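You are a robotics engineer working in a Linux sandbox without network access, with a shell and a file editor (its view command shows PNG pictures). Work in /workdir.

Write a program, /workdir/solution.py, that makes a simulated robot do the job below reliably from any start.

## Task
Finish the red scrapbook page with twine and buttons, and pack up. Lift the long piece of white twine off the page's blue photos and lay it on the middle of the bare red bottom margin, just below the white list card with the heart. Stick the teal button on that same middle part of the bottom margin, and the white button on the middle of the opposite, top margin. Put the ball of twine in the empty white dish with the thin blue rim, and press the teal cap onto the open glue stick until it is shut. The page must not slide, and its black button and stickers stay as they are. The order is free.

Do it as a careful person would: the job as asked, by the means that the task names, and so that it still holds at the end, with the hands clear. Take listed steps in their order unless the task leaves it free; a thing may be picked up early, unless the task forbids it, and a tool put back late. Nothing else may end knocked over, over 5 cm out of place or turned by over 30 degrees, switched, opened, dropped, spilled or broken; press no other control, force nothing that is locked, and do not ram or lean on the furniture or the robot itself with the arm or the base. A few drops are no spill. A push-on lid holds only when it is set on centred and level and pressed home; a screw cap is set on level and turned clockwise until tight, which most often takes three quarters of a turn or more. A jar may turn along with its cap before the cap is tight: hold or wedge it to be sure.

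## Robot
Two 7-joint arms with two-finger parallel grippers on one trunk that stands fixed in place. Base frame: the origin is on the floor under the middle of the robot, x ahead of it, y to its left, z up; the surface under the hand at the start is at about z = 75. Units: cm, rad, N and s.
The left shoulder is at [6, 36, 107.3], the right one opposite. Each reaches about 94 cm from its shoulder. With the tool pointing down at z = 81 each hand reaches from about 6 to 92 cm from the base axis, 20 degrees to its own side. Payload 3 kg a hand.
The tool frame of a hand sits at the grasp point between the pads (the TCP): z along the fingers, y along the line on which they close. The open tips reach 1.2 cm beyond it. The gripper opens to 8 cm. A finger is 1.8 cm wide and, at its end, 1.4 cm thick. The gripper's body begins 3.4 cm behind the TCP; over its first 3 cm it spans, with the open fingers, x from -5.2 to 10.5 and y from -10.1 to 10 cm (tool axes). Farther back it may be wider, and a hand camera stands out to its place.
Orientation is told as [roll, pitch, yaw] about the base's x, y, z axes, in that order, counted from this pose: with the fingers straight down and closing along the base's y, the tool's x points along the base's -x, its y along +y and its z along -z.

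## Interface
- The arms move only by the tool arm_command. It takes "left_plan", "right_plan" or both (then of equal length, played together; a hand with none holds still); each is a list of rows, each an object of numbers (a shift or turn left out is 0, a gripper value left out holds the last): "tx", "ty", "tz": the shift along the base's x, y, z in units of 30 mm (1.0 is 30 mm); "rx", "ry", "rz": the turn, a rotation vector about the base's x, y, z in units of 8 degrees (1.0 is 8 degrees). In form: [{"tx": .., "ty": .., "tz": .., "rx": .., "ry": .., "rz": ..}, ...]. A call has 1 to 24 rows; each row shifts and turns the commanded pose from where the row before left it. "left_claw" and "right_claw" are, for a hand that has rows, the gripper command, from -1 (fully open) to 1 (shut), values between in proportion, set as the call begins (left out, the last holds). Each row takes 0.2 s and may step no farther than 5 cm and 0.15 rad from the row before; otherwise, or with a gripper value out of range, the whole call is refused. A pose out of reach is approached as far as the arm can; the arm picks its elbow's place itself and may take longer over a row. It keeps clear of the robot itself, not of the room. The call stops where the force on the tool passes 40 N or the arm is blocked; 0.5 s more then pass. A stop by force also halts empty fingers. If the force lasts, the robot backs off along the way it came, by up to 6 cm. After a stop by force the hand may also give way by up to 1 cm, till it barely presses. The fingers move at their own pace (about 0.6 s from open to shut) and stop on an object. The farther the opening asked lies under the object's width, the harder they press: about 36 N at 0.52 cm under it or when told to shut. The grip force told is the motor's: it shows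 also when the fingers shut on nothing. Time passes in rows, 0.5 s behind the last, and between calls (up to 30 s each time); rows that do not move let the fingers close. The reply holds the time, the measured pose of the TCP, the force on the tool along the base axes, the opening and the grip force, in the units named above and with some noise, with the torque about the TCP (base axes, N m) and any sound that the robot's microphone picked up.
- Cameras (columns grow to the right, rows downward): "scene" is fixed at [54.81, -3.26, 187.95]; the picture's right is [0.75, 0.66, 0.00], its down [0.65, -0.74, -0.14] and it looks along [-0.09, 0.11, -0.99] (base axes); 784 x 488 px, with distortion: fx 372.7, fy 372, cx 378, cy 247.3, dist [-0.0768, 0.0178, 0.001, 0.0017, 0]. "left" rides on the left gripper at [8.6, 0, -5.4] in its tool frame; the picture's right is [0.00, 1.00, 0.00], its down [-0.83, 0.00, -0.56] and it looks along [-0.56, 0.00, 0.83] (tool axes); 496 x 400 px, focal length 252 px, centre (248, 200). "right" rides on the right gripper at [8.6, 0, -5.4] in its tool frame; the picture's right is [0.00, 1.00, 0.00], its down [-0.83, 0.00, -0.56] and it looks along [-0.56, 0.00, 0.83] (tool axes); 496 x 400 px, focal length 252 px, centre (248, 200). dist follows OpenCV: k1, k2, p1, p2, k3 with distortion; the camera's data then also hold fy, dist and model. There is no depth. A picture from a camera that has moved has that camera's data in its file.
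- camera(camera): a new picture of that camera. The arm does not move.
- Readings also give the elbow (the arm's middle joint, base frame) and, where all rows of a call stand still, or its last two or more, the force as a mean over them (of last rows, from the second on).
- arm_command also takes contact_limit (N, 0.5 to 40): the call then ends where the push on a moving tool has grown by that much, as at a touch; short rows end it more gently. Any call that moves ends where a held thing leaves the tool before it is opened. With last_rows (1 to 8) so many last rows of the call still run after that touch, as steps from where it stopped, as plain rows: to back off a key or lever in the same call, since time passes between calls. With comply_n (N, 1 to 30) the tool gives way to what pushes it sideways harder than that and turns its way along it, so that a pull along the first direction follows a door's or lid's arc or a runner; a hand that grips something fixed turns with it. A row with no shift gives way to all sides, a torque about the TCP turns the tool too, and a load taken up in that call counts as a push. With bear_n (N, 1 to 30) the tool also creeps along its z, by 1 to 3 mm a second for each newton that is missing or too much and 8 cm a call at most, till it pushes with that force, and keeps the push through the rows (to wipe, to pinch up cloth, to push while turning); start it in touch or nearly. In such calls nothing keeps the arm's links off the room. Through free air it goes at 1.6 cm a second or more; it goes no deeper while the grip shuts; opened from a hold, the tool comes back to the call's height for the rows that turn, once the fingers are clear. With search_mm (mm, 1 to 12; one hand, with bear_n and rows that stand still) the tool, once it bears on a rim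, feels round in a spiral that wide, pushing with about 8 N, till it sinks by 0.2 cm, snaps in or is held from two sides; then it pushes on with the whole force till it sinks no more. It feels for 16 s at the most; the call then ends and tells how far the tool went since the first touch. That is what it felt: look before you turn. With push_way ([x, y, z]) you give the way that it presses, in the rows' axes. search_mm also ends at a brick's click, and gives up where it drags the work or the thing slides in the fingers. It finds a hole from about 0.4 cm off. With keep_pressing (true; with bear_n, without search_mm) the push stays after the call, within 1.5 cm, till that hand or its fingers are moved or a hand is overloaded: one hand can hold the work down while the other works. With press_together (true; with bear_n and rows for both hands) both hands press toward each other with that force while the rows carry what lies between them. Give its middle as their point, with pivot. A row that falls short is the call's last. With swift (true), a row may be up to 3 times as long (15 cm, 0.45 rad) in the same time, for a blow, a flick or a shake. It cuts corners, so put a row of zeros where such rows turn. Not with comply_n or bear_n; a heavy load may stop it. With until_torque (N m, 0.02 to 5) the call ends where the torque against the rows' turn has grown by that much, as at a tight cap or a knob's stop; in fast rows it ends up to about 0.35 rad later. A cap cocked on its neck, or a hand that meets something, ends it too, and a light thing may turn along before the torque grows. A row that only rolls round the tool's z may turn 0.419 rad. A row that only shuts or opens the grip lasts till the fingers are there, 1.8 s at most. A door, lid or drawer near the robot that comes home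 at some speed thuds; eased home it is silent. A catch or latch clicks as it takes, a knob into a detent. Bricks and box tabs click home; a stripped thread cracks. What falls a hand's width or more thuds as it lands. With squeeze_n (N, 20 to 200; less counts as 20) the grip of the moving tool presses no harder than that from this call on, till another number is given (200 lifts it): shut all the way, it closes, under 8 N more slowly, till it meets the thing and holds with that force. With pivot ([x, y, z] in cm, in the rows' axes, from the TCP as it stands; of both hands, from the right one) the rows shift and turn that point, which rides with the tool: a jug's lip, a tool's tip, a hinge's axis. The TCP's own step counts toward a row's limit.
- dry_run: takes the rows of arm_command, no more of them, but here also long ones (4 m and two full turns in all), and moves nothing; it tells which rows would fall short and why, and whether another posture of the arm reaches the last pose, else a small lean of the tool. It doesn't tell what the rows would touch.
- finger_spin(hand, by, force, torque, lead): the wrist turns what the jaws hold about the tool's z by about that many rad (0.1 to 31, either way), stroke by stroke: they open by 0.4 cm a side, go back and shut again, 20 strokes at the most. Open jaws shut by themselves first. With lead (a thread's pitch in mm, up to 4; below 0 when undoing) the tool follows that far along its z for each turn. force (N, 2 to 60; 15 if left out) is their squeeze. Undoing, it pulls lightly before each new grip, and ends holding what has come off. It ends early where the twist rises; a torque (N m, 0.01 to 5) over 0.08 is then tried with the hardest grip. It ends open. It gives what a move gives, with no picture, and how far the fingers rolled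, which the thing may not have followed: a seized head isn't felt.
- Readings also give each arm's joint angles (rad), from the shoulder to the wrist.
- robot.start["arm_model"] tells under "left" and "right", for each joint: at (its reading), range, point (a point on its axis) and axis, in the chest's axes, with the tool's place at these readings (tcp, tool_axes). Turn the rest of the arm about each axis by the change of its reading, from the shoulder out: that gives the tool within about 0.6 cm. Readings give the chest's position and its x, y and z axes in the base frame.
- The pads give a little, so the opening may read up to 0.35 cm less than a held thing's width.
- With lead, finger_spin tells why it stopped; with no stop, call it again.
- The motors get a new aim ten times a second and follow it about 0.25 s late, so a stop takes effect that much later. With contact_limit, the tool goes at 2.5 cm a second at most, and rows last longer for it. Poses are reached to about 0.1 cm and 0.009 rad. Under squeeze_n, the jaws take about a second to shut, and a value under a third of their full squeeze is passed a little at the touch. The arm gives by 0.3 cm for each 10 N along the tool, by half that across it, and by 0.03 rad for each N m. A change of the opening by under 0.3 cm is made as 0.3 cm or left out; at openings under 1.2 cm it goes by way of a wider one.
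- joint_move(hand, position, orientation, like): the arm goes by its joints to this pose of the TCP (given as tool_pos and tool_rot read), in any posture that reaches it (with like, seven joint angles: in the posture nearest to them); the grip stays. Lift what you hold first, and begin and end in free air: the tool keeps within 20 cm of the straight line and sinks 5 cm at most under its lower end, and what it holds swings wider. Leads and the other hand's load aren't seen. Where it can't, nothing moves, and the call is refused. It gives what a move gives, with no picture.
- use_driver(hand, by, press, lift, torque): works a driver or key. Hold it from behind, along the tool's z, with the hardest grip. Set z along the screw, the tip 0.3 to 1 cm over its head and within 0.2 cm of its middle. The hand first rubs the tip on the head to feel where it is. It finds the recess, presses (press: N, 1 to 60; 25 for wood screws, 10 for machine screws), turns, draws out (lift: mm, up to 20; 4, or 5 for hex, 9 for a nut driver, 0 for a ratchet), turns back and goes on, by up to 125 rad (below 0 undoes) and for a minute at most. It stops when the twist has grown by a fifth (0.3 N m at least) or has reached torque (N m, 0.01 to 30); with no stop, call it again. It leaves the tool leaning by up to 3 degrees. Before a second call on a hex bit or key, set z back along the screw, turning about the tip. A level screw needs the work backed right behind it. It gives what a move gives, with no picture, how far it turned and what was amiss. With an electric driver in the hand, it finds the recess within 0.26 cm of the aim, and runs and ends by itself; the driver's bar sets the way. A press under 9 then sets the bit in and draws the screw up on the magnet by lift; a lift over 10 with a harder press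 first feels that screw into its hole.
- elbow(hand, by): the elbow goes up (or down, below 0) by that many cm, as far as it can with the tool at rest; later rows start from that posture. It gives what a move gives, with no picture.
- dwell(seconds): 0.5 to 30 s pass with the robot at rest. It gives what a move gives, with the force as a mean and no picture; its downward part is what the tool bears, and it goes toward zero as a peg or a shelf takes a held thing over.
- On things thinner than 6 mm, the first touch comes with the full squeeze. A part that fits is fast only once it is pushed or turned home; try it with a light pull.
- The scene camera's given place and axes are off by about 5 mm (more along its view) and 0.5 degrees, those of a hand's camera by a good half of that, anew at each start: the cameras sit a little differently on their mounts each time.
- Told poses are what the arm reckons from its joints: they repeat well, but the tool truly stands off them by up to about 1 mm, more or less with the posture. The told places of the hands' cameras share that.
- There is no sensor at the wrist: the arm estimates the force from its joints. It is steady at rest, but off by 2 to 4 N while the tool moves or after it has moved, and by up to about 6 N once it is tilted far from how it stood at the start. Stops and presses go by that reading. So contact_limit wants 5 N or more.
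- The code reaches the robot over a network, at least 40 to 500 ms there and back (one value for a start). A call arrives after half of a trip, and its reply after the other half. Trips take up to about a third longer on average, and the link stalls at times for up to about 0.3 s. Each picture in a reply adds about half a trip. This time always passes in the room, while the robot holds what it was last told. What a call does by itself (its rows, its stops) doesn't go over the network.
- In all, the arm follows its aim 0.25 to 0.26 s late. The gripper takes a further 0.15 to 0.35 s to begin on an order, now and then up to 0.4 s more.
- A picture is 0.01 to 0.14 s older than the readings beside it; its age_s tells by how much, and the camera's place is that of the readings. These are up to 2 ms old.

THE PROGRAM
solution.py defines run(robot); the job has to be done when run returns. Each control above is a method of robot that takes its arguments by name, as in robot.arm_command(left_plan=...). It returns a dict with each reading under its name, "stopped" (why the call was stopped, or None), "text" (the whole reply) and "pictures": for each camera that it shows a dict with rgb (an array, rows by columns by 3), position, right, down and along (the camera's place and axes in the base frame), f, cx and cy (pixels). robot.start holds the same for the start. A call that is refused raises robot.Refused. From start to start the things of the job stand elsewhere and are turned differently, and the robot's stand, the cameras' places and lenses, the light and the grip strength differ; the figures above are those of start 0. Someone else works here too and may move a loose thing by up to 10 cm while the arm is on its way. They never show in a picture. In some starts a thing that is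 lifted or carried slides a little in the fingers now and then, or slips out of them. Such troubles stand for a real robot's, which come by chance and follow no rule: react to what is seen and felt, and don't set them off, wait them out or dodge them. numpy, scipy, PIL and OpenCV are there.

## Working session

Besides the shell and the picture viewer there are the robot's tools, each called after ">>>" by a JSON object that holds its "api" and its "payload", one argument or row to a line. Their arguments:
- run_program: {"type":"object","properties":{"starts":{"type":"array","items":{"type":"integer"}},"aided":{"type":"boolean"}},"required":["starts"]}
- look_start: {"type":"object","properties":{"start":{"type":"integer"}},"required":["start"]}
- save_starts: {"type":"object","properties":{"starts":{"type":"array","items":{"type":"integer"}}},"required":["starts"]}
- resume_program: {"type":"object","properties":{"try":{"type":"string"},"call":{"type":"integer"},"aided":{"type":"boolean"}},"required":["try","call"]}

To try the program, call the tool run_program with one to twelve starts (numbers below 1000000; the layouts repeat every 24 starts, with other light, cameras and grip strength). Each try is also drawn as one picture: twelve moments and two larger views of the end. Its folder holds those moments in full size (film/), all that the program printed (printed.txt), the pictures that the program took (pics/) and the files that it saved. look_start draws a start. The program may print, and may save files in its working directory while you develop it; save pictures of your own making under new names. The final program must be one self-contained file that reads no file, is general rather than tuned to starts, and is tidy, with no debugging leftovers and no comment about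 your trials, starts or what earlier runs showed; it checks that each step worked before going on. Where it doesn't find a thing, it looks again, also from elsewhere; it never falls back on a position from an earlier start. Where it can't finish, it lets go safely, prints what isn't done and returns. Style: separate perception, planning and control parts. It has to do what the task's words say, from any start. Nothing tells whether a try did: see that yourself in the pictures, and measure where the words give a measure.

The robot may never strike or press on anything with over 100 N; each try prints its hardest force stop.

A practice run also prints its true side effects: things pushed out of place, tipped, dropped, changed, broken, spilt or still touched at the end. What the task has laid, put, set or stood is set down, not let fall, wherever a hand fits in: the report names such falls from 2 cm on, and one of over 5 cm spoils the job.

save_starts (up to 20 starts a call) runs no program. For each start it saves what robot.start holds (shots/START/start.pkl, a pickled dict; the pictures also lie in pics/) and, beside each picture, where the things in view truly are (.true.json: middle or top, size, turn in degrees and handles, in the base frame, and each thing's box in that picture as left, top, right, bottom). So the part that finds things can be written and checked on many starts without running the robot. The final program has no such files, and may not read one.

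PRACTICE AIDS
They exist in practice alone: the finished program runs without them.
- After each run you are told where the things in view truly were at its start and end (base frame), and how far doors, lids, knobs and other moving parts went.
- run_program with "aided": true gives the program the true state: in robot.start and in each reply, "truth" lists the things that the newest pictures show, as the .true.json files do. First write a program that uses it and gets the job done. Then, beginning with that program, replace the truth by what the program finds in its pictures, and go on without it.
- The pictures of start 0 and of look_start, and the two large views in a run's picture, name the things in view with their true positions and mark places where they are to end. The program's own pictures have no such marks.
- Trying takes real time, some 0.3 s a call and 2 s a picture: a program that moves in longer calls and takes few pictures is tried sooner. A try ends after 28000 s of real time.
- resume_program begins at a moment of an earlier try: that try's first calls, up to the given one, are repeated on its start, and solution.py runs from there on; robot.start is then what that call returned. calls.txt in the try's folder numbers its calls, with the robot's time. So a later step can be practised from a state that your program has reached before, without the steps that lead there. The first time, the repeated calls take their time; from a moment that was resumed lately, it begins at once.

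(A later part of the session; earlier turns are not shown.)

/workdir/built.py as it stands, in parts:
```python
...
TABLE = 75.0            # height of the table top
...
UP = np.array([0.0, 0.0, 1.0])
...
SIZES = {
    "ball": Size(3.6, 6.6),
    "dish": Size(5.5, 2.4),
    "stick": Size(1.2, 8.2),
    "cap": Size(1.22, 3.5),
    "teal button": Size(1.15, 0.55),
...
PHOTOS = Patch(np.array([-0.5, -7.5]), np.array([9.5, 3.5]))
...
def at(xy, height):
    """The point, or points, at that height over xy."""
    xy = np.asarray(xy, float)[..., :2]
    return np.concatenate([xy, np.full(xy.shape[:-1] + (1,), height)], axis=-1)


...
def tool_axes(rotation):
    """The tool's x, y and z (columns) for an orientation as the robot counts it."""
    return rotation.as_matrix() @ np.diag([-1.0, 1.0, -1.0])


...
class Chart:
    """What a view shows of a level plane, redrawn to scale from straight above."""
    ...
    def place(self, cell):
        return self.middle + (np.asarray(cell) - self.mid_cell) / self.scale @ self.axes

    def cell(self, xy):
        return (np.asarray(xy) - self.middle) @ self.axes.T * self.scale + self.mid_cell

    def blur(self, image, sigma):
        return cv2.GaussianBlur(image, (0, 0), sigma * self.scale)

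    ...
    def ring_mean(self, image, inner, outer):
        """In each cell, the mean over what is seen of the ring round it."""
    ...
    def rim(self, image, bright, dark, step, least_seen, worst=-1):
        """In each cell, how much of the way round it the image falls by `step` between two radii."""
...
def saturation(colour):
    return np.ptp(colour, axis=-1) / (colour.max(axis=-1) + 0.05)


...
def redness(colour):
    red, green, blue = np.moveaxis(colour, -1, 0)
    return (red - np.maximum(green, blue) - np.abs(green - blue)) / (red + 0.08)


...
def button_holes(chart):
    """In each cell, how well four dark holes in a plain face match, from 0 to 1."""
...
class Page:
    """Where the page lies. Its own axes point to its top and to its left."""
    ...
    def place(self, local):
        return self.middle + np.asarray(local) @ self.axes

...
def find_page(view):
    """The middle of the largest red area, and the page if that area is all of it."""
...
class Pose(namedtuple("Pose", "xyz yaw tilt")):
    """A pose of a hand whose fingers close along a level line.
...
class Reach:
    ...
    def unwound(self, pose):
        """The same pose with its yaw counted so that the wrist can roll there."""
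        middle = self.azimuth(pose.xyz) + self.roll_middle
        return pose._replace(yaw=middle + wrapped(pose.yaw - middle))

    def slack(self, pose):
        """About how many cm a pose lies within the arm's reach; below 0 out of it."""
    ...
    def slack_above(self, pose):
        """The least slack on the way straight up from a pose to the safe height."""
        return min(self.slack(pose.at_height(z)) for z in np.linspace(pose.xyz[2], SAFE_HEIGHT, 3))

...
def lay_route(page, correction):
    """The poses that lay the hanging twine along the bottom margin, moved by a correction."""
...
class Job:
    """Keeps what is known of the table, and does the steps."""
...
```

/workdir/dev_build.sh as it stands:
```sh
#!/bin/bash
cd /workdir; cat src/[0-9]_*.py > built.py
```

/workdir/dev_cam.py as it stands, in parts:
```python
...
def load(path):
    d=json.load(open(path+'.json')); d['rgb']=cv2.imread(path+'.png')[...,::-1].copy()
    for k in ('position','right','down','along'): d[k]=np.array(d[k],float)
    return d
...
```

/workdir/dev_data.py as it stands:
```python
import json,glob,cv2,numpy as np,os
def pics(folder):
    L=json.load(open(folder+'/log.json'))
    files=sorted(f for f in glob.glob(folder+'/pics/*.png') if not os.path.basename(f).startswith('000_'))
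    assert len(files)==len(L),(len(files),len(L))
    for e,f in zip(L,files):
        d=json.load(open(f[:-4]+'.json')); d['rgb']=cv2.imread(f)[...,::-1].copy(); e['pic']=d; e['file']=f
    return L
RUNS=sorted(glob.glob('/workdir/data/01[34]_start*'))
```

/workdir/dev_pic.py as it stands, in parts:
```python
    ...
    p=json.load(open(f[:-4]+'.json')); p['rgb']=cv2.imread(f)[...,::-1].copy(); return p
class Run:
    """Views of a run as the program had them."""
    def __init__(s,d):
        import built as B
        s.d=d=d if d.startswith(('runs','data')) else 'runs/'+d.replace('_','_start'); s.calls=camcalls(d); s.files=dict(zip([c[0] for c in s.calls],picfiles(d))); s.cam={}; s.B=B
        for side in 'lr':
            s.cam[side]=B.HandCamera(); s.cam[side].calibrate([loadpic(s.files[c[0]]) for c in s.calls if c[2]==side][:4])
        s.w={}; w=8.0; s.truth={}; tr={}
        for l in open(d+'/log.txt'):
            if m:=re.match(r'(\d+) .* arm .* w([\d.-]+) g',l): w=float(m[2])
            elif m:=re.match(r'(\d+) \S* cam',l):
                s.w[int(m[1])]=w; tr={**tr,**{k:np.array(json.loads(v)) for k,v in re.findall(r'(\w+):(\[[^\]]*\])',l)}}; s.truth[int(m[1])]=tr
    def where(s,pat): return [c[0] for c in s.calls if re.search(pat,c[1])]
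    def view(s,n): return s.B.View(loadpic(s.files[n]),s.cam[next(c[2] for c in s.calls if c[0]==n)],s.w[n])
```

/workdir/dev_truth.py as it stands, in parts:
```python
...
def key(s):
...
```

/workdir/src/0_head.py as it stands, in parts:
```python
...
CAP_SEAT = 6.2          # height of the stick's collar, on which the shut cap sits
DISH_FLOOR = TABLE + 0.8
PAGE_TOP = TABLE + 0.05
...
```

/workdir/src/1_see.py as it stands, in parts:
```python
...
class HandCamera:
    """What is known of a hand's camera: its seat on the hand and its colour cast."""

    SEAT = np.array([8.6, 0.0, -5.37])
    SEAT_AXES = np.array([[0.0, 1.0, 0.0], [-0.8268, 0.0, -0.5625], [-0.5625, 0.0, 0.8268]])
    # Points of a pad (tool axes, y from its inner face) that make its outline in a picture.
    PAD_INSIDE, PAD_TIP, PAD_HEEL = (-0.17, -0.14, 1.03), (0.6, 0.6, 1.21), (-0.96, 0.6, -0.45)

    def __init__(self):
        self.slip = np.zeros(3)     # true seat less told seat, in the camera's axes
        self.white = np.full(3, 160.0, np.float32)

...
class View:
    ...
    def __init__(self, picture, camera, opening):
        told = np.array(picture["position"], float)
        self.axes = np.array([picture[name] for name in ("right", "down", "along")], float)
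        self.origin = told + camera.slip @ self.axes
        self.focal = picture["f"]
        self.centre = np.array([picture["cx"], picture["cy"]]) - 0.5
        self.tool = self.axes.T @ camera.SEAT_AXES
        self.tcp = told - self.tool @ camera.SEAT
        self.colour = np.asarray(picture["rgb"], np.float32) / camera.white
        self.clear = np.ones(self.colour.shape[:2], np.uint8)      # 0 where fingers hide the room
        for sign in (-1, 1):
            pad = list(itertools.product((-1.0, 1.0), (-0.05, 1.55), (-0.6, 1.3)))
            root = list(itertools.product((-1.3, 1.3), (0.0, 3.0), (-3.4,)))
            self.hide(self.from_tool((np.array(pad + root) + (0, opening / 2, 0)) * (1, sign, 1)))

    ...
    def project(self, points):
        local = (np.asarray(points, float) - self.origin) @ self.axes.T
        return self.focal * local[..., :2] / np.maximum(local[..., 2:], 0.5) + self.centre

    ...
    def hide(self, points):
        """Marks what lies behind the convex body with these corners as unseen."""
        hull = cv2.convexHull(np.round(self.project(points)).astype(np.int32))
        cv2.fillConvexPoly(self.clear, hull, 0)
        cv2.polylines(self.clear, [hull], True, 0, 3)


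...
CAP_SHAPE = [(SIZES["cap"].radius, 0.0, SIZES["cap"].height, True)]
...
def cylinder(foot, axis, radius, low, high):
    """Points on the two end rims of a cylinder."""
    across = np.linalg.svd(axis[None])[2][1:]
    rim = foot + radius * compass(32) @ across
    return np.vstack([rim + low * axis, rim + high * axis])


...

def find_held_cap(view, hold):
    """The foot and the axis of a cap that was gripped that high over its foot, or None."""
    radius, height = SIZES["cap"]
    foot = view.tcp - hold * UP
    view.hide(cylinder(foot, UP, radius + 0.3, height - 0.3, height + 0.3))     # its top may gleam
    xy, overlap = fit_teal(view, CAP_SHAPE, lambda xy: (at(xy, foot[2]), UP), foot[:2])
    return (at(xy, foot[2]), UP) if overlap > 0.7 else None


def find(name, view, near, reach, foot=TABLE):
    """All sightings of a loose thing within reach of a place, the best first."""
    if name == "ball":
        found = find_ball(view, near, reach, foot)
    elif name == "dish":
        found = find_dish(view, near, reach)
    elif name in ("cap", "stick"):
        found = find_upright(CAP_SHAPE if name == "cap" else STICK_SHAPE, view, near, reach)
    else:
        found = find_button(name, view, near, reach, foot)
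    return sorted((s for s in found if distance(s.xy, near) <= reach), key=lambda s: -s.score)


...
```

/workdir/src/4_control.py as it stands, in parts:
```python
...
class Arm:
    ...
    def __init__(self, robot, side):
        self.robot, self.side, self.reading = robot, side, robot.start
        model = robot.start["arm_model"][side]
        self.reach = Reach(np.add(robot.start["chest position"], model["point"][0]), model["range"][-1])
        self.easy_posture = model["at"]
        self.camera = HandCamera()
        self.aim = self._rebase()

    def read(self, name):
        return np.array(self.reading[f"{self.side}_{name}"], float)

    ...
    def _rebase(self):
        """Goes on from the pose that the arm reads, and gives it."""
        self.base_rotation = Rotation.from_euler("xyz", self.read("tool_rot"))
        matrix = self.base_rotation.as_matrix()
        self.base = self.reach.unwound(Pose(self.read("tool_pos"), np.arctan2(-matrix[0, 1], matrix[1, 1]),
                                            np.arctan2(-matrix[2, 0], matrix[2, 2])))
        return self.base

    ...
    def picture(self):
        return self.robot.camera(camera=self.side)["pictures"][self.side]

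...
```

View /workdir/view/a.png

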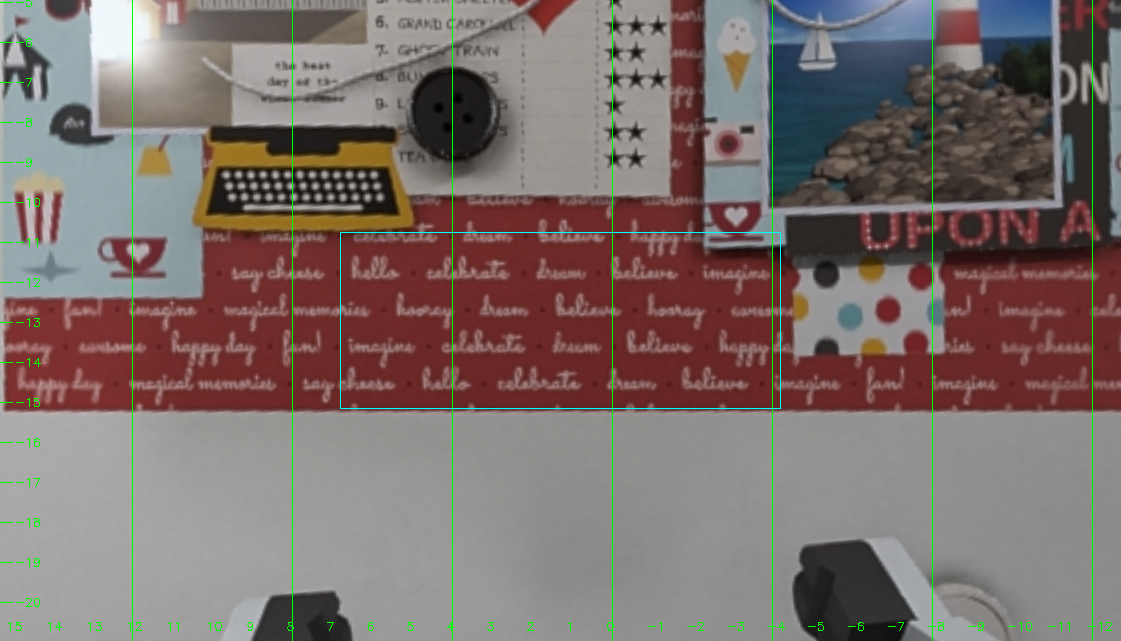

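```bash
cd /workdir && python - <<'E'
import re
p='src/1_see.py'; s=open(p).read()
s=s.replace('''    SEAT = np.array([8.6, 0.0, -5.37])''','''    SEAT = np.array([8.6, 0.0, -5.36])''')
s=s.replace('''    def __init__(self):
        self.slip = np.zeros(3)     # true seat less told seat, in the camera's axes
''','''    def __init__(self, offset):
        self.offset = offset        # of the told place from where the arm's readings put it
        self.slip = np.zeros(3)     # true seat less told seat, in the camera's axes
''')
s=s.replace('''        told = np.array(picture["position"], float)
''','''        told = np.array(picture["position"], float) - camera.offset
''')
a=s.index('def find_held_cap'); b=s.index('def find(name')
s=s[:a]+'''def outline_edges(view, image, rims, reach):
    """Looks for the rise of an image outward across the outline of two level rims.

    Gives the indices of the rim points whose edge shows, their outward normals in the picture,
    and the edge's pixels.
    """
    pixels = view.project(rims)
    loops = pixels.reshape(2, -1, 2)
    along = (np.roll(loops, 1, axis=1) - np.roll(loops, -1, axis=1)).reshape(-1, 2)
    normals = along[:, ::-1] * (1, -1) / np.linalg.norm(along, axis=1, keepdims=True)
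    normals *= np.sign(((loops - loops.mean(axis=1, keepdims=True)).reshape(-1, 2) * normals).sum())
    outline = cv2.convexHull(pixels.astype(np.float32), returnPoints=False).ravel()
    steps = np.arange(-reach - 1, reach + 1.1, 0.25)
    probes = (pixels[outline, None] + normals[outline, None] * steps[:, None]).astype(np.float32)
    profiles = cv2.remap(image, probes, None, cv2.INTER_LINEAR)
    rises = profiles[:, 8:] - profiles[:, :-8]
    shows = (rises.max(axis=1) > 0.08) & cv2.remap(view.clear, probes, None, cv2.INTER_NEAREST).all(axis=1)
    edges = probes[np.arange(len(outline)), rises.argmax(axis=1) + 4]
    return outline[shows], normals[outline[shows]], edges[shows]


def find_held_cap(view, foot):
    """The foot of the upright cap in the fingers, which is expected at that point, or None.

    The cap gleams, but it is always poor in red, so its outline is taken from that colour.
    """
    radius, height = SIZES["cap"]
    red = cv2.GaussianBlur(np.ascontiguousarray(view.colour[..., 0]), (0, 0), 0.7)
    rims, shift = cylinder(foot, UP, radius, 0.0, height), np.zeros(3)
    for reach in (9, 5, 3):
        indices, normals, edges = outline_edges(view, red, rims + shift, reach)

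        def misses(by):
            return ((view.project(rims[indices] + by) - edges) * normals).sum(axis=1)

        shift = least_squares(lambda by: np.r_[misses(by), by / 0.5], shift, loss="soft_l1", f_scale=0.5).x
    fitting = indices[np.abs(misses(shift)) < 1.0]
    return foot + shift if (fitting < len(rims) // 2).sum() >= 8 else None


'''+s[b:]
open(p,'w').write(s)
p='src/4_control.py'; s=open(p).read()
s=s.replace('''        self.camera = HandCamera()
        self.aim = self._rebase()
''','''        self.aim = self._rebase()
        seat = self.aim.xyz + tool_axes(self.base_rotation) @ HandCamera.SEAT
        self.camera = HandCamera(np.array(robot.start["pictures"][side]["position"]) - seat)
''')
open(p,'w').write(s)
p='dev_pic.py'; s=open(p).read()
s=s.replace("s.cam[side]=B.HandCamera();","s.cam[side]=B.HandCamera(offset(d,side));")
s=s.replace("class Run:",'''def offset(d,side):
    known={'runs/019_start49':{'l':(0,-0.01,-0.02),'r':(0.02,0.11,0.01)},'runs/017_start0':{'l':(-0.06,0,-0.02),'r':(0.1,0.01,0.01)}}
    for l in open(d+'/log.txt'):
        if l.startswith('offset '+side): return np.array(l.split()[2:],float)
    return np.array(known.get(d,{}).get(side,(0,0,0)),float)
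class Run:''')
open(p,'w').write(s)
E
./dev_build.sh; grep -n "HandCamera()" *.py; cat > /tmp/ov3.py <<'E'
import sys; sys.path.insert(0,'/workdir')
from dev_pic import *; import built as B
np.set_printoptions(precision=2,suppress=True)
ims=[]
for name in sys.argv[1:]:
  R=Run(name)
  for n in R.where('line_up'):
    v=R.view(n); foot=v.tcp-3*B.UP; f=B.find_held_cap(v,foot); v0=R.view(n)
    if f is None: print(name,n,'None'); f=foot
    v.hide(B.cylinder(f,B.UP,1.27,0,3.5)); s=B.find('stick',v,f[:2],3)
    T=R.truth[n]; print(name,n,'cap-tcp',f-foot,'true',T['cap']-foot-(0,0,1.75),'miss',s and s[0].xy-f[:2],'true',(T['stick']-T['cap'])[:2],s and round(s[0].score,2))
    z=4;h=70; im=np.uint8(np.clip(v.colour*160,0,255))[...,::-1]; x0,y0=np.clip(v.project(foot+B.UP*1.5).astype(int)-h,0,(496-2*h,400-2*h))
    im=cv2.resize(im[y0:y0+2*h,x0:x0+2*h],None,fx=z,fy=z,interpolation=cv2.INTER_CUBIC)
    rims=B.cylinder(f,B.UP,1.22,0,3.5); cv2.polylines(im,[cv2.convexHull(np.int32((v.project(rims)-(x0,y0)+.5)*z))],True,(0,255,0),1)
    for q in B.outline_edges(v0,cv2.GaussianBlur(v.colour[...,0].copy(),(0,0),0.7),rims,3)[2]: cv2.circle(im,tuple(np.int32((q-(x0,y0)+.5)*z)),2,(0,0,255),-1)
    ims.append(im)
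cv2.imwrite('view/a.png',np.hstack([ims[0],ims[len(ims)//2],ims[-1]]))
E
python /tmp/ov3.py 019_49 017_0
```

```text
dev_eval.py:8:        c=B.HandCamera(); ok=c.calibrate([e['pic'] for e in L if e['side']==side and e['tag']=='survey']); out[side]=c
019_49 57 cap-tcp [-0.04  0.05 -0.05] true [-0.05 -0.06  0.  ] miss [-0.06 -0.24] true [ 0.  -0.2] 0.89
019_49 81 cap-tcp [-0.01  0.03 -0.06] true [-0.11 -0.09  0.03] miss [-0.16 -0.13] true [ 0.  -0.1] 0.89
019_49 105 cap-tcp [-0.08  0.01 -0.01] true [-0.11 -0.11  0.08] miss [-0.09 -0.12] true [ 0.  -0.1] 0.9
017_0 129 cap-tcp [-0.5  -0.34  0.56] true [-0.03 -0.07 -0.04] miss [0.26 0.32] true [-0.1  0.1] 0.87
017_0 131 cap-tcp [-0.01 -0.01 -0.18] true [-0.   -0.07 -0.13] miss [0.31 0.18] true [0.4 0.3] 0.88
017_0 133 cap-tcp [ 0.03  0.01 -0.19] true [-0.02 -0.03 -0.09] miss [0.43 0.18] true [0.6 0.3] 0.89
017_0 135 cap-tcp [ 0.03  0.01 -0.19] true [ 0.02 -0.06 -0.11] miss [0.39 0.27] true [0.5 0.4] 0.89
017_0 163 cap-tcp [-0.03 -0.03 -0.2 ] true [-0.11 -0.07 -0.09] miss [-0.18 -0.01] true [0.  0.1] 0.86
017_0 165 cap-tcp [-0.05 -0.03 -0.2 ] true [-0.05 -0.07 -0.1 ] miss [0.29 0.2 ] true [0.4 0.3] 0.88
017_0 192 cap-tcp [ 0.07  0.04 -0.16] true [ 0.09  0.   -0.07] miss [-0.3  -0.11] true [-0.2  0. ] 0.87
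017_0 194 cap-tcp [ 0.05  0.02 -0.15] true [ 0.02  0.02 -0.09] miss [0.37 0.24] true [0.5 0.3] 0.89
017_0 196 cap-tcp [ 0.07  0.04 -0.17] true [ 0.05 -0.05 -0.07] miss [0.27 0.15] true [0.4 0.3] 0.88
017_0 223 cap-tcp [ 0.03  0.01 -0.07] true [-0.03  0.04  0.  ] miss [-0.26 -0.08] true [-0.1  0. ] 0.86
017_0 225 cap-tcp [ 0.06  0.02 -0.11] true [-0.   -0.05  0.  ] miss [0.22 0.04] true [0.4 0.2] 0.87
017_0 227 cap-tcp [ 0.01  0.01 -0.1 ] true [-0.06  0.    0.01] miss [0.32 0.23] true [0.5 0.3] 0.88
```

View /workdir/view/a.png

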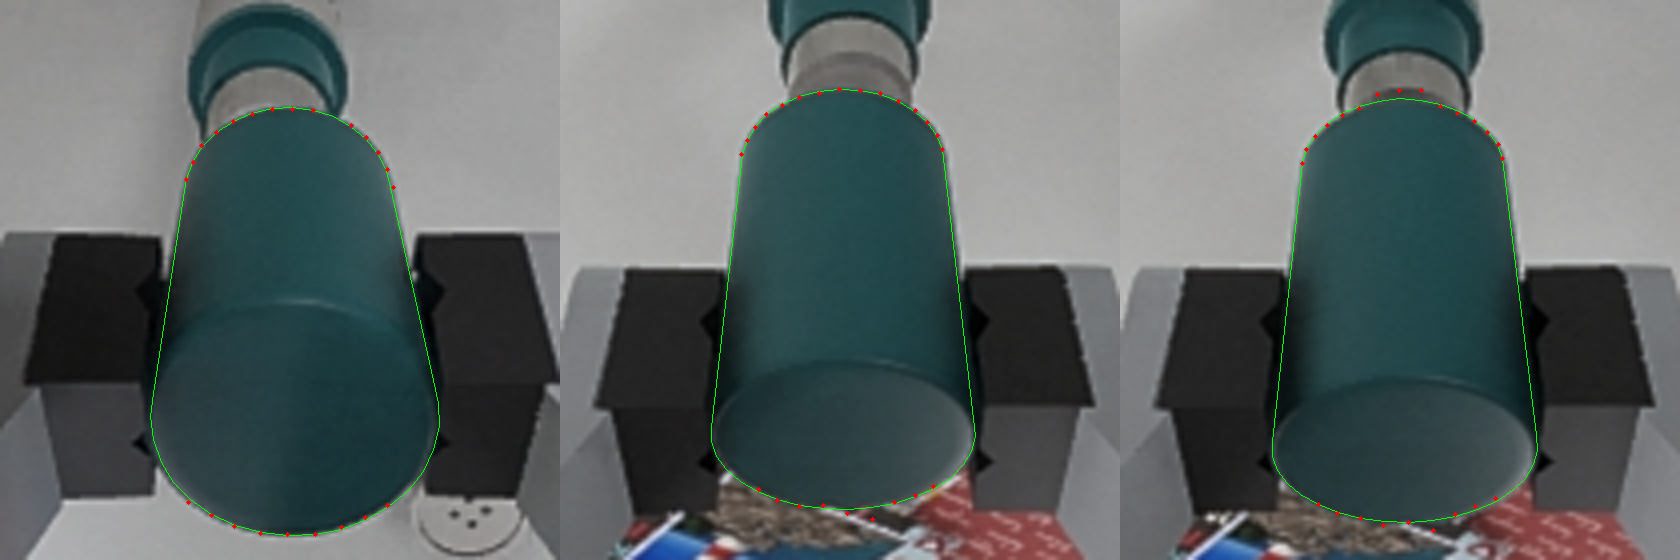

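```bash
cd /workdir && python - <<'E'
p='src/1_see.py'; s=open(p).read()
a=s.index('def outline_edges'); b=s.index('def find(name')
s=s[:a]+'''def sample(image, pixels):
    return cv2.remap(image, pixels.astype(np.float32), None, cv2.INTER_LINEAR)


def find_held_cap(view, foot):
    """The foot of the upright cap in the fingers, which is expected at that point, or None.

    The cap gleams, but it is always poor in red, so that colour rises across its outline.
    """
    red = cv2.GaussianBlur(np.ascontiguousarray(view.colour[..., 0]), (0, 0), 0.7)
    rims = cylinder(foot, UP, *CAP_SHAPE[0][:3])
    pixels = view.project(rims)
    outward = np.vstack([np.roll(loop, 1, axis=0) + np.roll(loop, -1, axis=0) - 2 * loop
                         for loop in np.split(pixels, 2)])
    chords = np.vstack([np.roll(loop, 1, axis=0) - np.roll(loop, -1, axis=0) for loop in np.split(pixels, 2)])
    normals = chords[:, ::-1] * (1, -1) / np.linalg.norm(chords, axis=1, keepdims=True)
    normals *= -np.sign((normals * outward).sum(axis=1, keepdims=True))
    outline = cv2.convexHull(pixels.astype(np.float32), returnPoints=False).ravel()
    outline = outline[sample(view.clear, (pixels + 3 * normals)[None, outline])[0] > 0]
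    shift = np.zeros(3)
    for step in (0.06, 0.015):
        shifts = shift + step * np.mgrid[-10:11, -10:11, -10:11].reshape(3, -1).T
        edges = view.project(rims[outline] + shifts[:, None])
        rises = np.maximum(sample(red, edges + normals[outline]) - sample(red, edges - normals[outline]), 0)
        votes = rises / (rises + 0.15)
        best = (votes.mean(axis=1) - 0.1 * np.linalg.norm(shifts, axis=1)).argmax()
        shift = shifts[best]
    on_foot = outline < len(rims) // 2
    print('   votes', votes[best, on_foot].mean().round(2), votes[best, ~on_foot].mean().round(2))
    return foot + shift if votes[best, on_foot].mean() > 0.35 else None


'''+s[b:]
open(p,'w').write(s)
E
./dev_build.sh; sed -i '/outline_edges/d' /tmp/ov3.py; sed -i 's/B.HandCamera()/B.HandCamera(np.zeros(3))/' dev_eval.py; python /tmp/ov3.py 019_49 017_0 | paste - - 
```

```text
   votes 0.66 0.77	019_49 57 cap-tcp [-0.05  0.05 -0.05] true [-0.05 -0.06  0.  ] miss [-0.05 -0.23] true [ 0.  -0.2] 0.89
   votes 0.71 0.78	019_49 81 cap-tcp [-0.03  0.03 -0.03] true [-0.11 -0.09  0.03] miss [-0.14 -0.13] true [ 0.  -0.1] 0.89
   votes 0.67 0.77	019_49 105 cap-tcp [-0.08  0.02 -0.02] true [-0.11 -0.11  0.08] miss [-0.1  -0.13] true [ 0.  -0.1] 0.89
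   votes 0.7 0.5	017_0 129 cap-tcp [ 0.05  0.02 -0.22] true [-0.03 -0.07 -0.04] miss [-0.29 -0.03] true [-0.1  0.1] 0.87
   votes 0.66 0.56	017_0 131 cap-tcp [ 0.03 -0.02 -0.21] true [-0.   -0.07 -0.13] miss [0.27 0.19] true [0.4 0.3] 0.88
   votes 0.72 0.58	017_0 133 cap-tcp [ 0.05  0.03 -0.22] true [-0.02 -0.03 -0.09] miss [0.41 0.17] true [0.6 0.3] 0.89
   votes 0.7 0.58	017_0 135 cap-tcp [ 0.05  0.   -0.21] true [ 0.02 -0.06 -0.11] miss [0.37 0.28] true [0.5 0.4] 0.89
   votes 0.72 0.64	017_0 163 cap-tcp [-0.03 -0.03 -0.21] true [-0.11 -0.07 -0.09] miss [-0.18 -0.01] true [0.  0.1] 0.86
   votes 0.7 0.65	017_0 165 cap-tcp [-0.03 -0.05 -0.21] true [-0.05 -0.07 -0.1 ] miss [0.27 0.21] true [0.4 0.3] 0.88
   votes 0.71 0.5	017_0 192 cap-tcp [ 0.08  0.06 -0.19] true [ 0.09  0.   -0.07] miss [-0.31 -0.13] true [-0.2  0. ] 0.87
   votes 0.69 0.6	017_0 194 cap-tcp [ 0.08  0.02 -0.18] true [ 0.02  0.02 -0.09] miss [0.35 0.24] true [0.5 0.3] 0.89
   votes 0.64 0.58	017_0 196 cap-tcp [ 0.09  0.03 -0.19] true [ 0.05 -0.05 -0.07] miss [0.25 0.16] true [0.4 0.3] 0.89
   votes 0.73 0.51	017_0 223 cap-tcp [ 0.08  0.02 -0.12] true [-0.03  0.04  0.  ] miss [-0.3  -0.08] true [-0.1  0. ] 0.86
   votes 0.7 0.51	017_0 225 cap-tcp [ 0.09  0.02 -0.14] true [-0.   -0.05  0.  ] miss [0.19 0.05] true [0.4 0.2] 0.87
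   votes 0.67 0.52	017_0 227 cap-tcp [ 0.05  0.03 -0.12] true [-0.06  0.    0.01] miss [0.29 0.21] true [0.5 0.3] 0.88
```

```bash
cd /workdir && python - <<'E'
p='src/1_see.py'; s=open(p).read()
a=s.index('def find_held_cap'); b=s.index('def find(name')
s=s[:a]+'''def find_held_cap(view, foot):
    """The foot of the upright cap in the fingers, which is expected at that point, or None.

    The cap gleams, but it is always poor in red, so that colour rises across its outline.
    """
    radius, height = SIZES["cap"]
    red = cv2.GaussianBlur(np.ascontiguousarray(view.colour[..., 0]), (0, 0), 0.7)
    rims = cylinder(foot, UP, radius, 0.0, height - CAP_BEVEL)
    pixels = view.project(rims)
    chords = np.vstack([np.roll(loop, 1, axis=0) - np.roll(loop, -1, axis=0) for loop in np.split(pixels, 2)])
    normals = chords[:, ::-1] * (1, -1) / np.linalg.norm(chords, axis=1, keepdims=True)
    normals *= np.sign((normals * (pixels - pixels.mean(axis=0))).sum(axis=1, keepdims=True))
    outline = cv2.convexHull(pixels.astype(np.float32), returnPoints=False).ravel()
    outline = outline[sample(view.clear, (pixels + 3 * normals)[None, outline])[0] > 0]
    shift = np.zeros(3)
    for step in (0.06, 0.015):
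        shifts = shift + step * np.mgrid[-10:11, -10:11, -10:11].reshape(3, -1).T
        edges = view.project(rims[outline] + shifts[:, None])
        rises = np.maximum(sample(red, edges + normals[outline]) - sample(red, edges - normals[outline]), 0)
        votes = rises / (rises + 0.15)
        best = (votes.mean(axis=1) - 0.1 * np.linalg.norm(shifts, axis=1)).argmax()
        shift = shifts[best]
    lower_rim = votes[best, outline < len(rims) // 2]
    return foot + shift if lower_rim.sum() > 4 else None


'''+s[b:]
open(p,'w').write(s)
p='src/0_head.py'; s=open(p).read()
s=s.replace("DISH_FLOOR =","CAP_BEVEL = 0.06        # the rounded edge of the cap's top\nDISH_FLOOR =",1)
open(p,'w').write(s)
E
./dev_build.sh; python /tmp/ov3.py 019_49 017_0 | awk 'NR%2'
```

```text
019_49 57 cap-tcp [-0.06  0.06  0.03] true [-0.05 -0.06  0.  ] miss [-0.04 -0.25] true [ 0.  -0.2] 0.89
019_49 105 cap-tcp [-0.09  0.02  0.06] true [-0.11 -0.11  0.08] miss [-0.08 -0.13] true [ 0.  -0.1] 0.89
017_0 131 cap-tcp [-0.02 -0.05 -0.12] true [-0.   -0.07 -0.13] miss [0.31 0.22] true [0.4 0.3] 0.88
017_0 135 cap-tcp [-0.03 -0.05 -0.11] true [ 0.02 -0.06 -0.11] miss [0.45 0.32] true [0.5 0.4] 0.89
017_0 165 cap-tcp [-0.08 -0.07 -0.14] true [-0.05 -0.07 -0.1 ] miss [0.32 0.24] true [0.4 0.3] 0.88
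017_0 194 cap-tcp [ 0.   -0.03 -0.08] true [ 0.02  0.02 -0.09] miss [0.43 0.29] true [0.5 0.3] 0.89
017_0 223 cap-tcp [ 0.02 -0.03 -0.03] true [-0.03  0.04  0.  ] miss [-0.24 -0.04] true [-0.1  0. ] 0.86
017_0 227 cap-tcp [-0.02  0.   -0.03] true [-0.06  0.    0.01] miss [0.35 0.24] true [0.5 0.3] 0.88
```

```bash
cd /workdir && cat > /tmp/wb.py <<'E'
import sys; sys.path.insert(0,'/workdir')
from dev_pic import *; import built as B
from built import *
R=Run('019_49'); ims=[]
for n in (170,183,195,217):
    v=R.view(n); t=R.truth[n]['white'][:2]; radius=1.5
    chart=Chart(v,t,2.5,75.55,12); holes=button_holes(chart); c=np.unravel_index(holes.argmax(),holes.shape)
    print(n,'holes %.2f'%holes[c],'rim %.2f'%chart.rim(chart.light, radius - 0.45, radius + 0.15, 0.05, least_seen=0.5)[c],'sat %.3f'%chart.ring_mean(saturation(chart.colour), 0.0, radius - 0.3)[c],'grain %.3f'%chart.ring_mean(np.abs(chart.light - chart.blur(chart.light, 0.25)), 0.75, 1.1)[c])
    ims.append(cv2.resize(np.uint8(np.clip(chart.colour*170,0,255))[...,::-1],None,fx=5,fy=5,interpolation=cv2.INTER_CUBIC))
v=R.view(122); P=Page((74.56,-11.5),np.radians(-5.33))
ch=B.Chart(v,P.place(B.PHOTOS.middle),(13,9),75.4,305/19,P.axes)
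im=np.uint8(np.clip(ch.colour*170,0,255))[::-1,::-1,::-1].copy(); k=4/2
im=cv2.resize(im,None,fx=k,fy=k)
def px(l): return tuple(np.int32((np.array(ch.colour.shape[:2])-ch.cell(P.place(l))-.5)[::-1]*k))
for m,h in(((0,-7.6),(11.2,5.3)),((-0.3,-11.2),(2.2,2.8))): cv2.rectangle(im,px(np.add(m,h)),px(np.subtract(m,h)),(0,255,0),1)
im=np.rot90(im); top=np.hstack(ims); W=max(top.shape[1],im.shape[1])
cv2.imwrite('view/a.png',np.vstack([np.pad(x,((0,0),(0,W-x.shape[1]),(0,0))) for x in(top,im)]))
E
python /tmp/wb.py
```

```text
170 holes 0.67 rim 1.00 sat 0.020 grain 0.032
183 holes 0.77 rim 1.00 sat 0.014 grain 0.052
195 holes 0.75 rim 1.00 sat 0.013 grain 0.046
217 holes 0.74 rim 1.00 sat 0.013 grain 0.054
```

View /workdir/view/a.png

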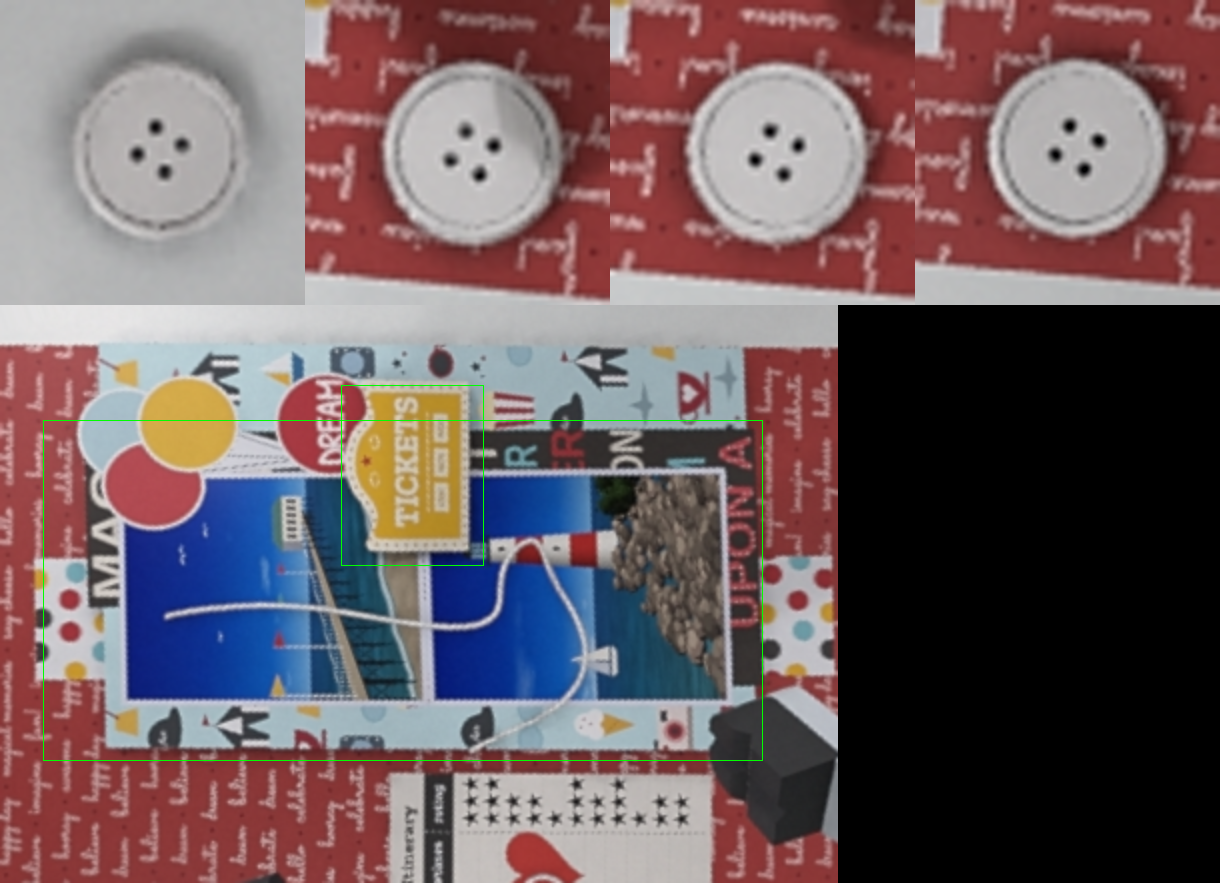

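```bash
cd /workdir && cat > /tmp/pg.py <<'E'
import sys; sys.path.insert(0,'/workdir')
from dev_pic import *; import built as B
from built import *
np.set_printoptions(precision=2,suppress=True)
ims=[]
for name in ('019_49','017_0'):
  R=Run(name); n=R.where('locate_page')[-1]; view=R.view(n); m,P=find_page(view)
  chart = Chart(view, view.origin[:2], 45, TABLE, 8)
  red = ((chart.blur(redness(chart.colour), 0.1) > 0.2) * chart.seen).astype(np.uint8)
  red = cv2.morphologyEx(red, cv2.MORPH_CLOSE, np.ones((5, 5)))
  _, labels, stats, _ = cv2.connectedComponentsWithStats(red)
  cells = np.argwhere(labels == 1 + stats[1:, cv2.CC_STAT_AREA].argmax())
  print(name,m,np.degrees(P.angle),np.array(cv2.minAreaRect(cells.astype(np.float32))[1])/8,R.truth[n]['page'],view.origin)
  ch=Chart(view,P.middle,18,TABLE,16,P.axes); im=np.uint8(np.clip(ch.colour*170,0,255))[...,::-1].copy()
  T=Page(R.truth[n]['page'][:2],P.angle)
  for Q,c in((P,(0,255,0)),(T,(255,0,0))): cv2.polylines(im,[np.int32(np.round(ch.cell(Q.place(np.array([(1,1),(1,-1),(-1,-1),(-1,1)])*15.25))))[:,::-1]],True,c,1)
  ims.append(im[::-1,::-1])
cv2.imwrite('view/a.png',np.hstack(ims))
E
python /tmp/pg.py
```

```text
019_49 [ 74.53 -11.51] -5.305107116699224 [30.22 30.42] [ 74.6 -12.   75.2] [ 65.49   2.21 114.66]
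017_0 [69.53  3.19] -5.332160949707029 [30.42 30.46] [69.6  3.  75.2] [ 58.19  -0.11 113.4 ]
```

View /workdir/view/a.png

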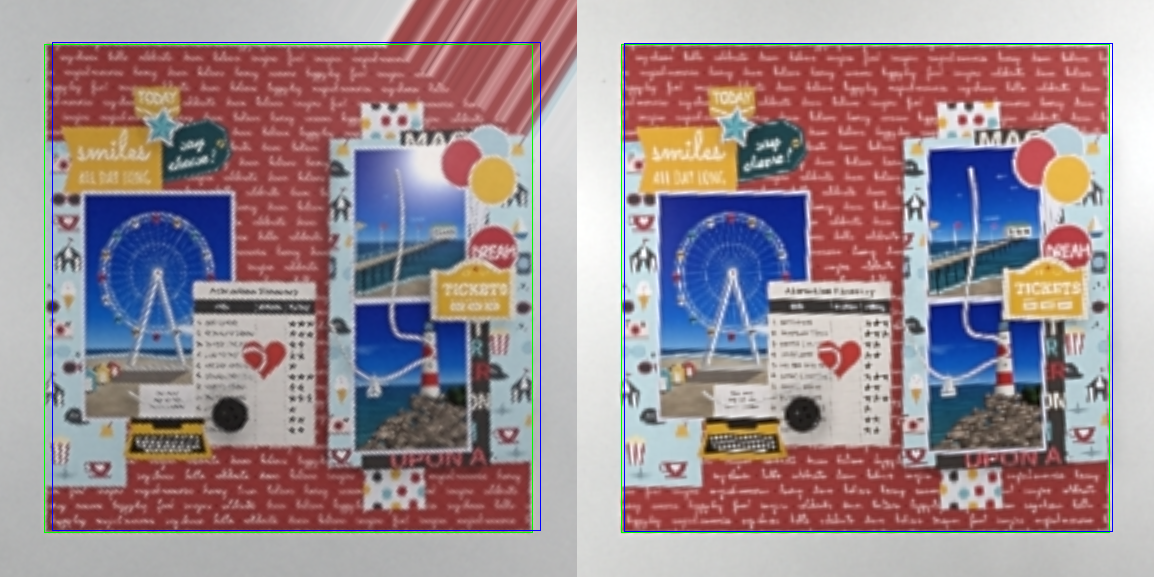

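```bash
cd /workdir && cat dev_truth.py | head -30; cat dev_plan.py | head -40
```

```text
import json,numpy as np
def things(s):
    th={}
    for c in ['scene','left','right']:
        for t in json.load(open(f'/workdir/shots/{s%24}/pics/000_{c}.true.json'))['things']:
            p=t.get('centre',t.get('top'))
            th[(t['name'],tuple(p))]=t
    return list(th.values())
def key(s):
    o={}
    for t in things(s):
        n=t['name']; p=np.array(t.get('centre',t.get('top')))
        if n=='self-adhesive button':
            if t['size'][0]==2.3 and p[2]<75.4: o['teal']=p
            if t['size'][0]==3.0: o['white']=p
        for a,b in (('ball of twine','ball'),('bead dish','dish'),('glue stick','stick'),('glue stick cap','cap'),('page bottom margin','bm'),('page top margin','tm'),('long piece of twine','twine')):
            if n==a: o[b]=p
        if n=='page bottom margin': o['yaw']=t['yaw']
    return o
if __name__=='__main__':
    import pickle
    for s in range(24):
        o=key(s); st=pickle.load(open(f'shots/{s}/start.pkl','rb'))
        print(s,' '.join('%s(%.0f,%.0f)'%(k,*o[k][:2]) if k in o else k+'?' for k in ('bm','teal','white','ball','dish','stick','cap')),o.get('yaw'),'L',np.round(st['left_tool_pos']).astype(int),'R',np.round(st['right_tool_pos']).astype(int))
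from built import *
import pickle,time
from dev_truth import key
np.set_printoptions(precision=1,suppress=True,linewidth=200)
class R: pass
for s in range(24):
    r=R(); r.start=pickle.load(open(f'shots/{s}/start.pkl','rb')); J=Job(r); k=key(s)
    d=k['bm'][:2]-[56.8,5.4]; k.setdefault('cap',np.r_[d+[42,-24],0])
    J.places={n:k[n.split()[0]][:2] for n in SIZES}; J.page=Page(d+[69.6,3.0],np.radians(-5))
    reaches={a:J.arms[a].reach for a in J.arms}; out=[]; t=time.time()
    for n,spots,tg in (('ball',[(at(J.places['dish'],DISH_FLOOR),0,None)],'dish'),('cap',[(at(J.places['stick'],81.2),0,None)],'stick'),('teal button',[(at(k['bm'],75),0,J.page.angle)],None),('white button',top_margin_spots(J.page),None)):
        T=plan_transfers(reaches,n,J.foot(n),spots,J.obstacles(n),J.obstacles(n,tg))
        if not T: out.append(n+' NONE'); continue
        T=T[0]; rc=reaches[T.side]; ro=carry_route(rc,n,T.pick,T.place,T.pick,J.obstacles(n,tg))
        out.append('%s %s t%.2f y%.1f>%.1f c%.1f s%.1f,%.1f h%.0f'%(n[:4],T.side[0],T.pick.tilt,T.pick.yaw-rc.azimuth(T.pick.xyz),T.place.yaw-rc.azimuth(T.place.xyz),min(9,clearance(T.pick,hand_points(GRASPS[n].opening),J.obstacles(n))),min(9,rc.slack_above(T.pick)),min(9,rc.slack_above(T.place)),ro[0].xyz[2]-T.pick.xyz[2]))
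        if n=='white button': out.append(str(J.page.local(T.goal)-TOP_MARGIN.middle))
        if n=='cap': J.places.pop(n)
        else: J.places[n]=T.goal[:2]
    print(s,' | '.join(out),'%.1fs'%(time.time()-t))
```

```bash
cd /workdir && cat > /tmp/tp.py <<'E'
import sys; sys.path.insert(0,'/workdir')
from built import *
import pickle
from dev_truth import key
np.set_printoptions(precision=1,suppress=True,linewidth=200)
class R: pass
for s in range(24):
    r=R(); r.start=pickle.load(open(f'/workdir/shots/{s}/start.pkl','rb')); J=Job(r); k=key(s)
    d=k['bm'][:2]-[56.8,5.4]; P=Page(d+[69.6,3.0],np.radians(-5)); o=[]
    for side,arm in J.arms.items():
        rc=arm.reach
        for flip in(0,np.pi):
            pin=rc.unwound(Pose(at(P.place((-1.5,-6.3)),76.6),P.angle+flip,0)); route=[rc.unwound(p._replace(yaw=p.yaw+flip)) for p in lay_route(P,np.zeros(2))]
            o.append('%s%d %5.1f %5.1f'%(side[0],flip,rc.slack_above(pin),min(rc.slack(p) for p in route)))
    print(s,P.middle,k['yaw'],' | '.join(o))
print(rc.roll_middle,rc.roll_half)
E
python /tmp/tp.py
```

```text
0 [69.6  3. ] -95.0 l0   5.4   4.7 | l3  -5.5   4.7 | r0   6.6   5.5 | r3   6.6 -10.8
1 [ 74.6 -11.9] -95.0 l0  -7.3   4.3 | l3  -7.8   4.3 | r0   6.4   4.8 | r3   6.4  -8.0
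2 [69.6  3.1] -95.0 l0   5.4   4.7 | l3  -5.4   4.7 | r0   6.7   5.5 | r3   6.7 -10.7
3 [69.6  3. ] -95.0 l0   5.4   4.7 | l3  -5.5   4.7 | r0   6.6   5.5 | r3   6.6 -10.8
4 [69.6  3.1] -95.0 l0   5.4   4.7 | l3  -5.4   4.7 | r0   6.6   5.5 | r3   6.6 -10.7
5 [69.6  3. ] -95.0 l0   5.4   4.7 | l3  -5.5   4.7 | r0   6.6   5.5 | r3   6.6 -10.8
6 [69.6  3. ] -95.0 l0   5.4   4.7 | l3  -5.5   4.7 | r0   6.6   5.5 | r3   6.6 -10.8
7 [69.6  3. ] -95.0 l0   5.4   4.7 | l3  -5.5   4.7 | r0   6.6   5.5 | r3   6.6 -10.8
8 [74.6  3. ] -95.0 l0   1.1   5.6 | l3  -4.8   5.6 | r0   4.1   4.6 | r3   4.1 -11.5
9 [69.6  3. ] -95.0 l0   5.4   4.7 | l3  -5.5   4.7 | r0   6.6   5.5 | r3   6.6 -10.8
10 [69.6  3. ] -95.0 l0   5.4   4.7 | l3  -5.5   4.7 | r0   6.6   5.5 | r3   6.6 -10.8
11 [69.6 -6.9] -95.0 l0  -0.3   6.0 | l3  -7.6   6.0 | r0   5.7   4.3 | r3   5.7 -10.1
12 [69.6  8.1] -95.0 l0   6.8   4.1 | l3  -4.2   4.1 | r0   6.0   4.8 | r3   6.0 -11.3
13 [74.6 -1.9] -95.0 l0  -1.4   6.2 | l3  -5.8   6.2 | r0   6.1   5.8 | r3   6.1 -10.4
14 [69.6  3. ] -95.0 l0   5.4   4.7 | l3  -5.5   4.7 | r0   6.6   5.5 | r3   6.6 -10.8
15 [69.6  3. ] -95.0 l0   5.4   4.7 | l3  -5.5   4.7 | r0   6.6   5.5 | r3   6.6 -10.8
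16 [69.6  8. ] -95.0 l0   6.8   4.1 | l3  -4.3   4.1 | r0   6.1   4.9 | r3   6.1 -11.4
17 [69.6  8.1] -95.0 l0   6.8   4.1 | l3  -4.2   4.1 | r0   6.0   4.8 | r3   6.0 -11.4
18 [69.6  3.1] -95.0 l0   5.4   4.7 | l3  -5.4   4.7 | r0   6.6   5.5 | r3   6.6 -10.7
19 [69.6  8. ] -95.0 l0   6.8   4.1 | l3  -4.3   4.1 | r0   6.1   4.9 | r3   6.1 -11.4
20 [69.6 -2. ] -95.0 l0   2.6   5.3 | l3  -6.6   5.3 | r0   6.1   4.8 | r3   6.1 -11.3
21 [69.6 -1.9] -95.0 l0   2.7   5.3 | l3  -6.6   5.3 | r0   6.1   4.9 | r3   6.1 -11.3
22 [69.6  3. ] -95.0 l0   5.4   4.7 | l3  -5.5   4.7 | r0   6.6   5.5 | r3   6.6 -10.8
23 [69.6  3. ] -95.0 l0   5.4   4.7 | l3  -5.5   4.7 | r0   6.6   5.5 | r3   6.6 -10.8
0.7854000000000001 2.86234
```

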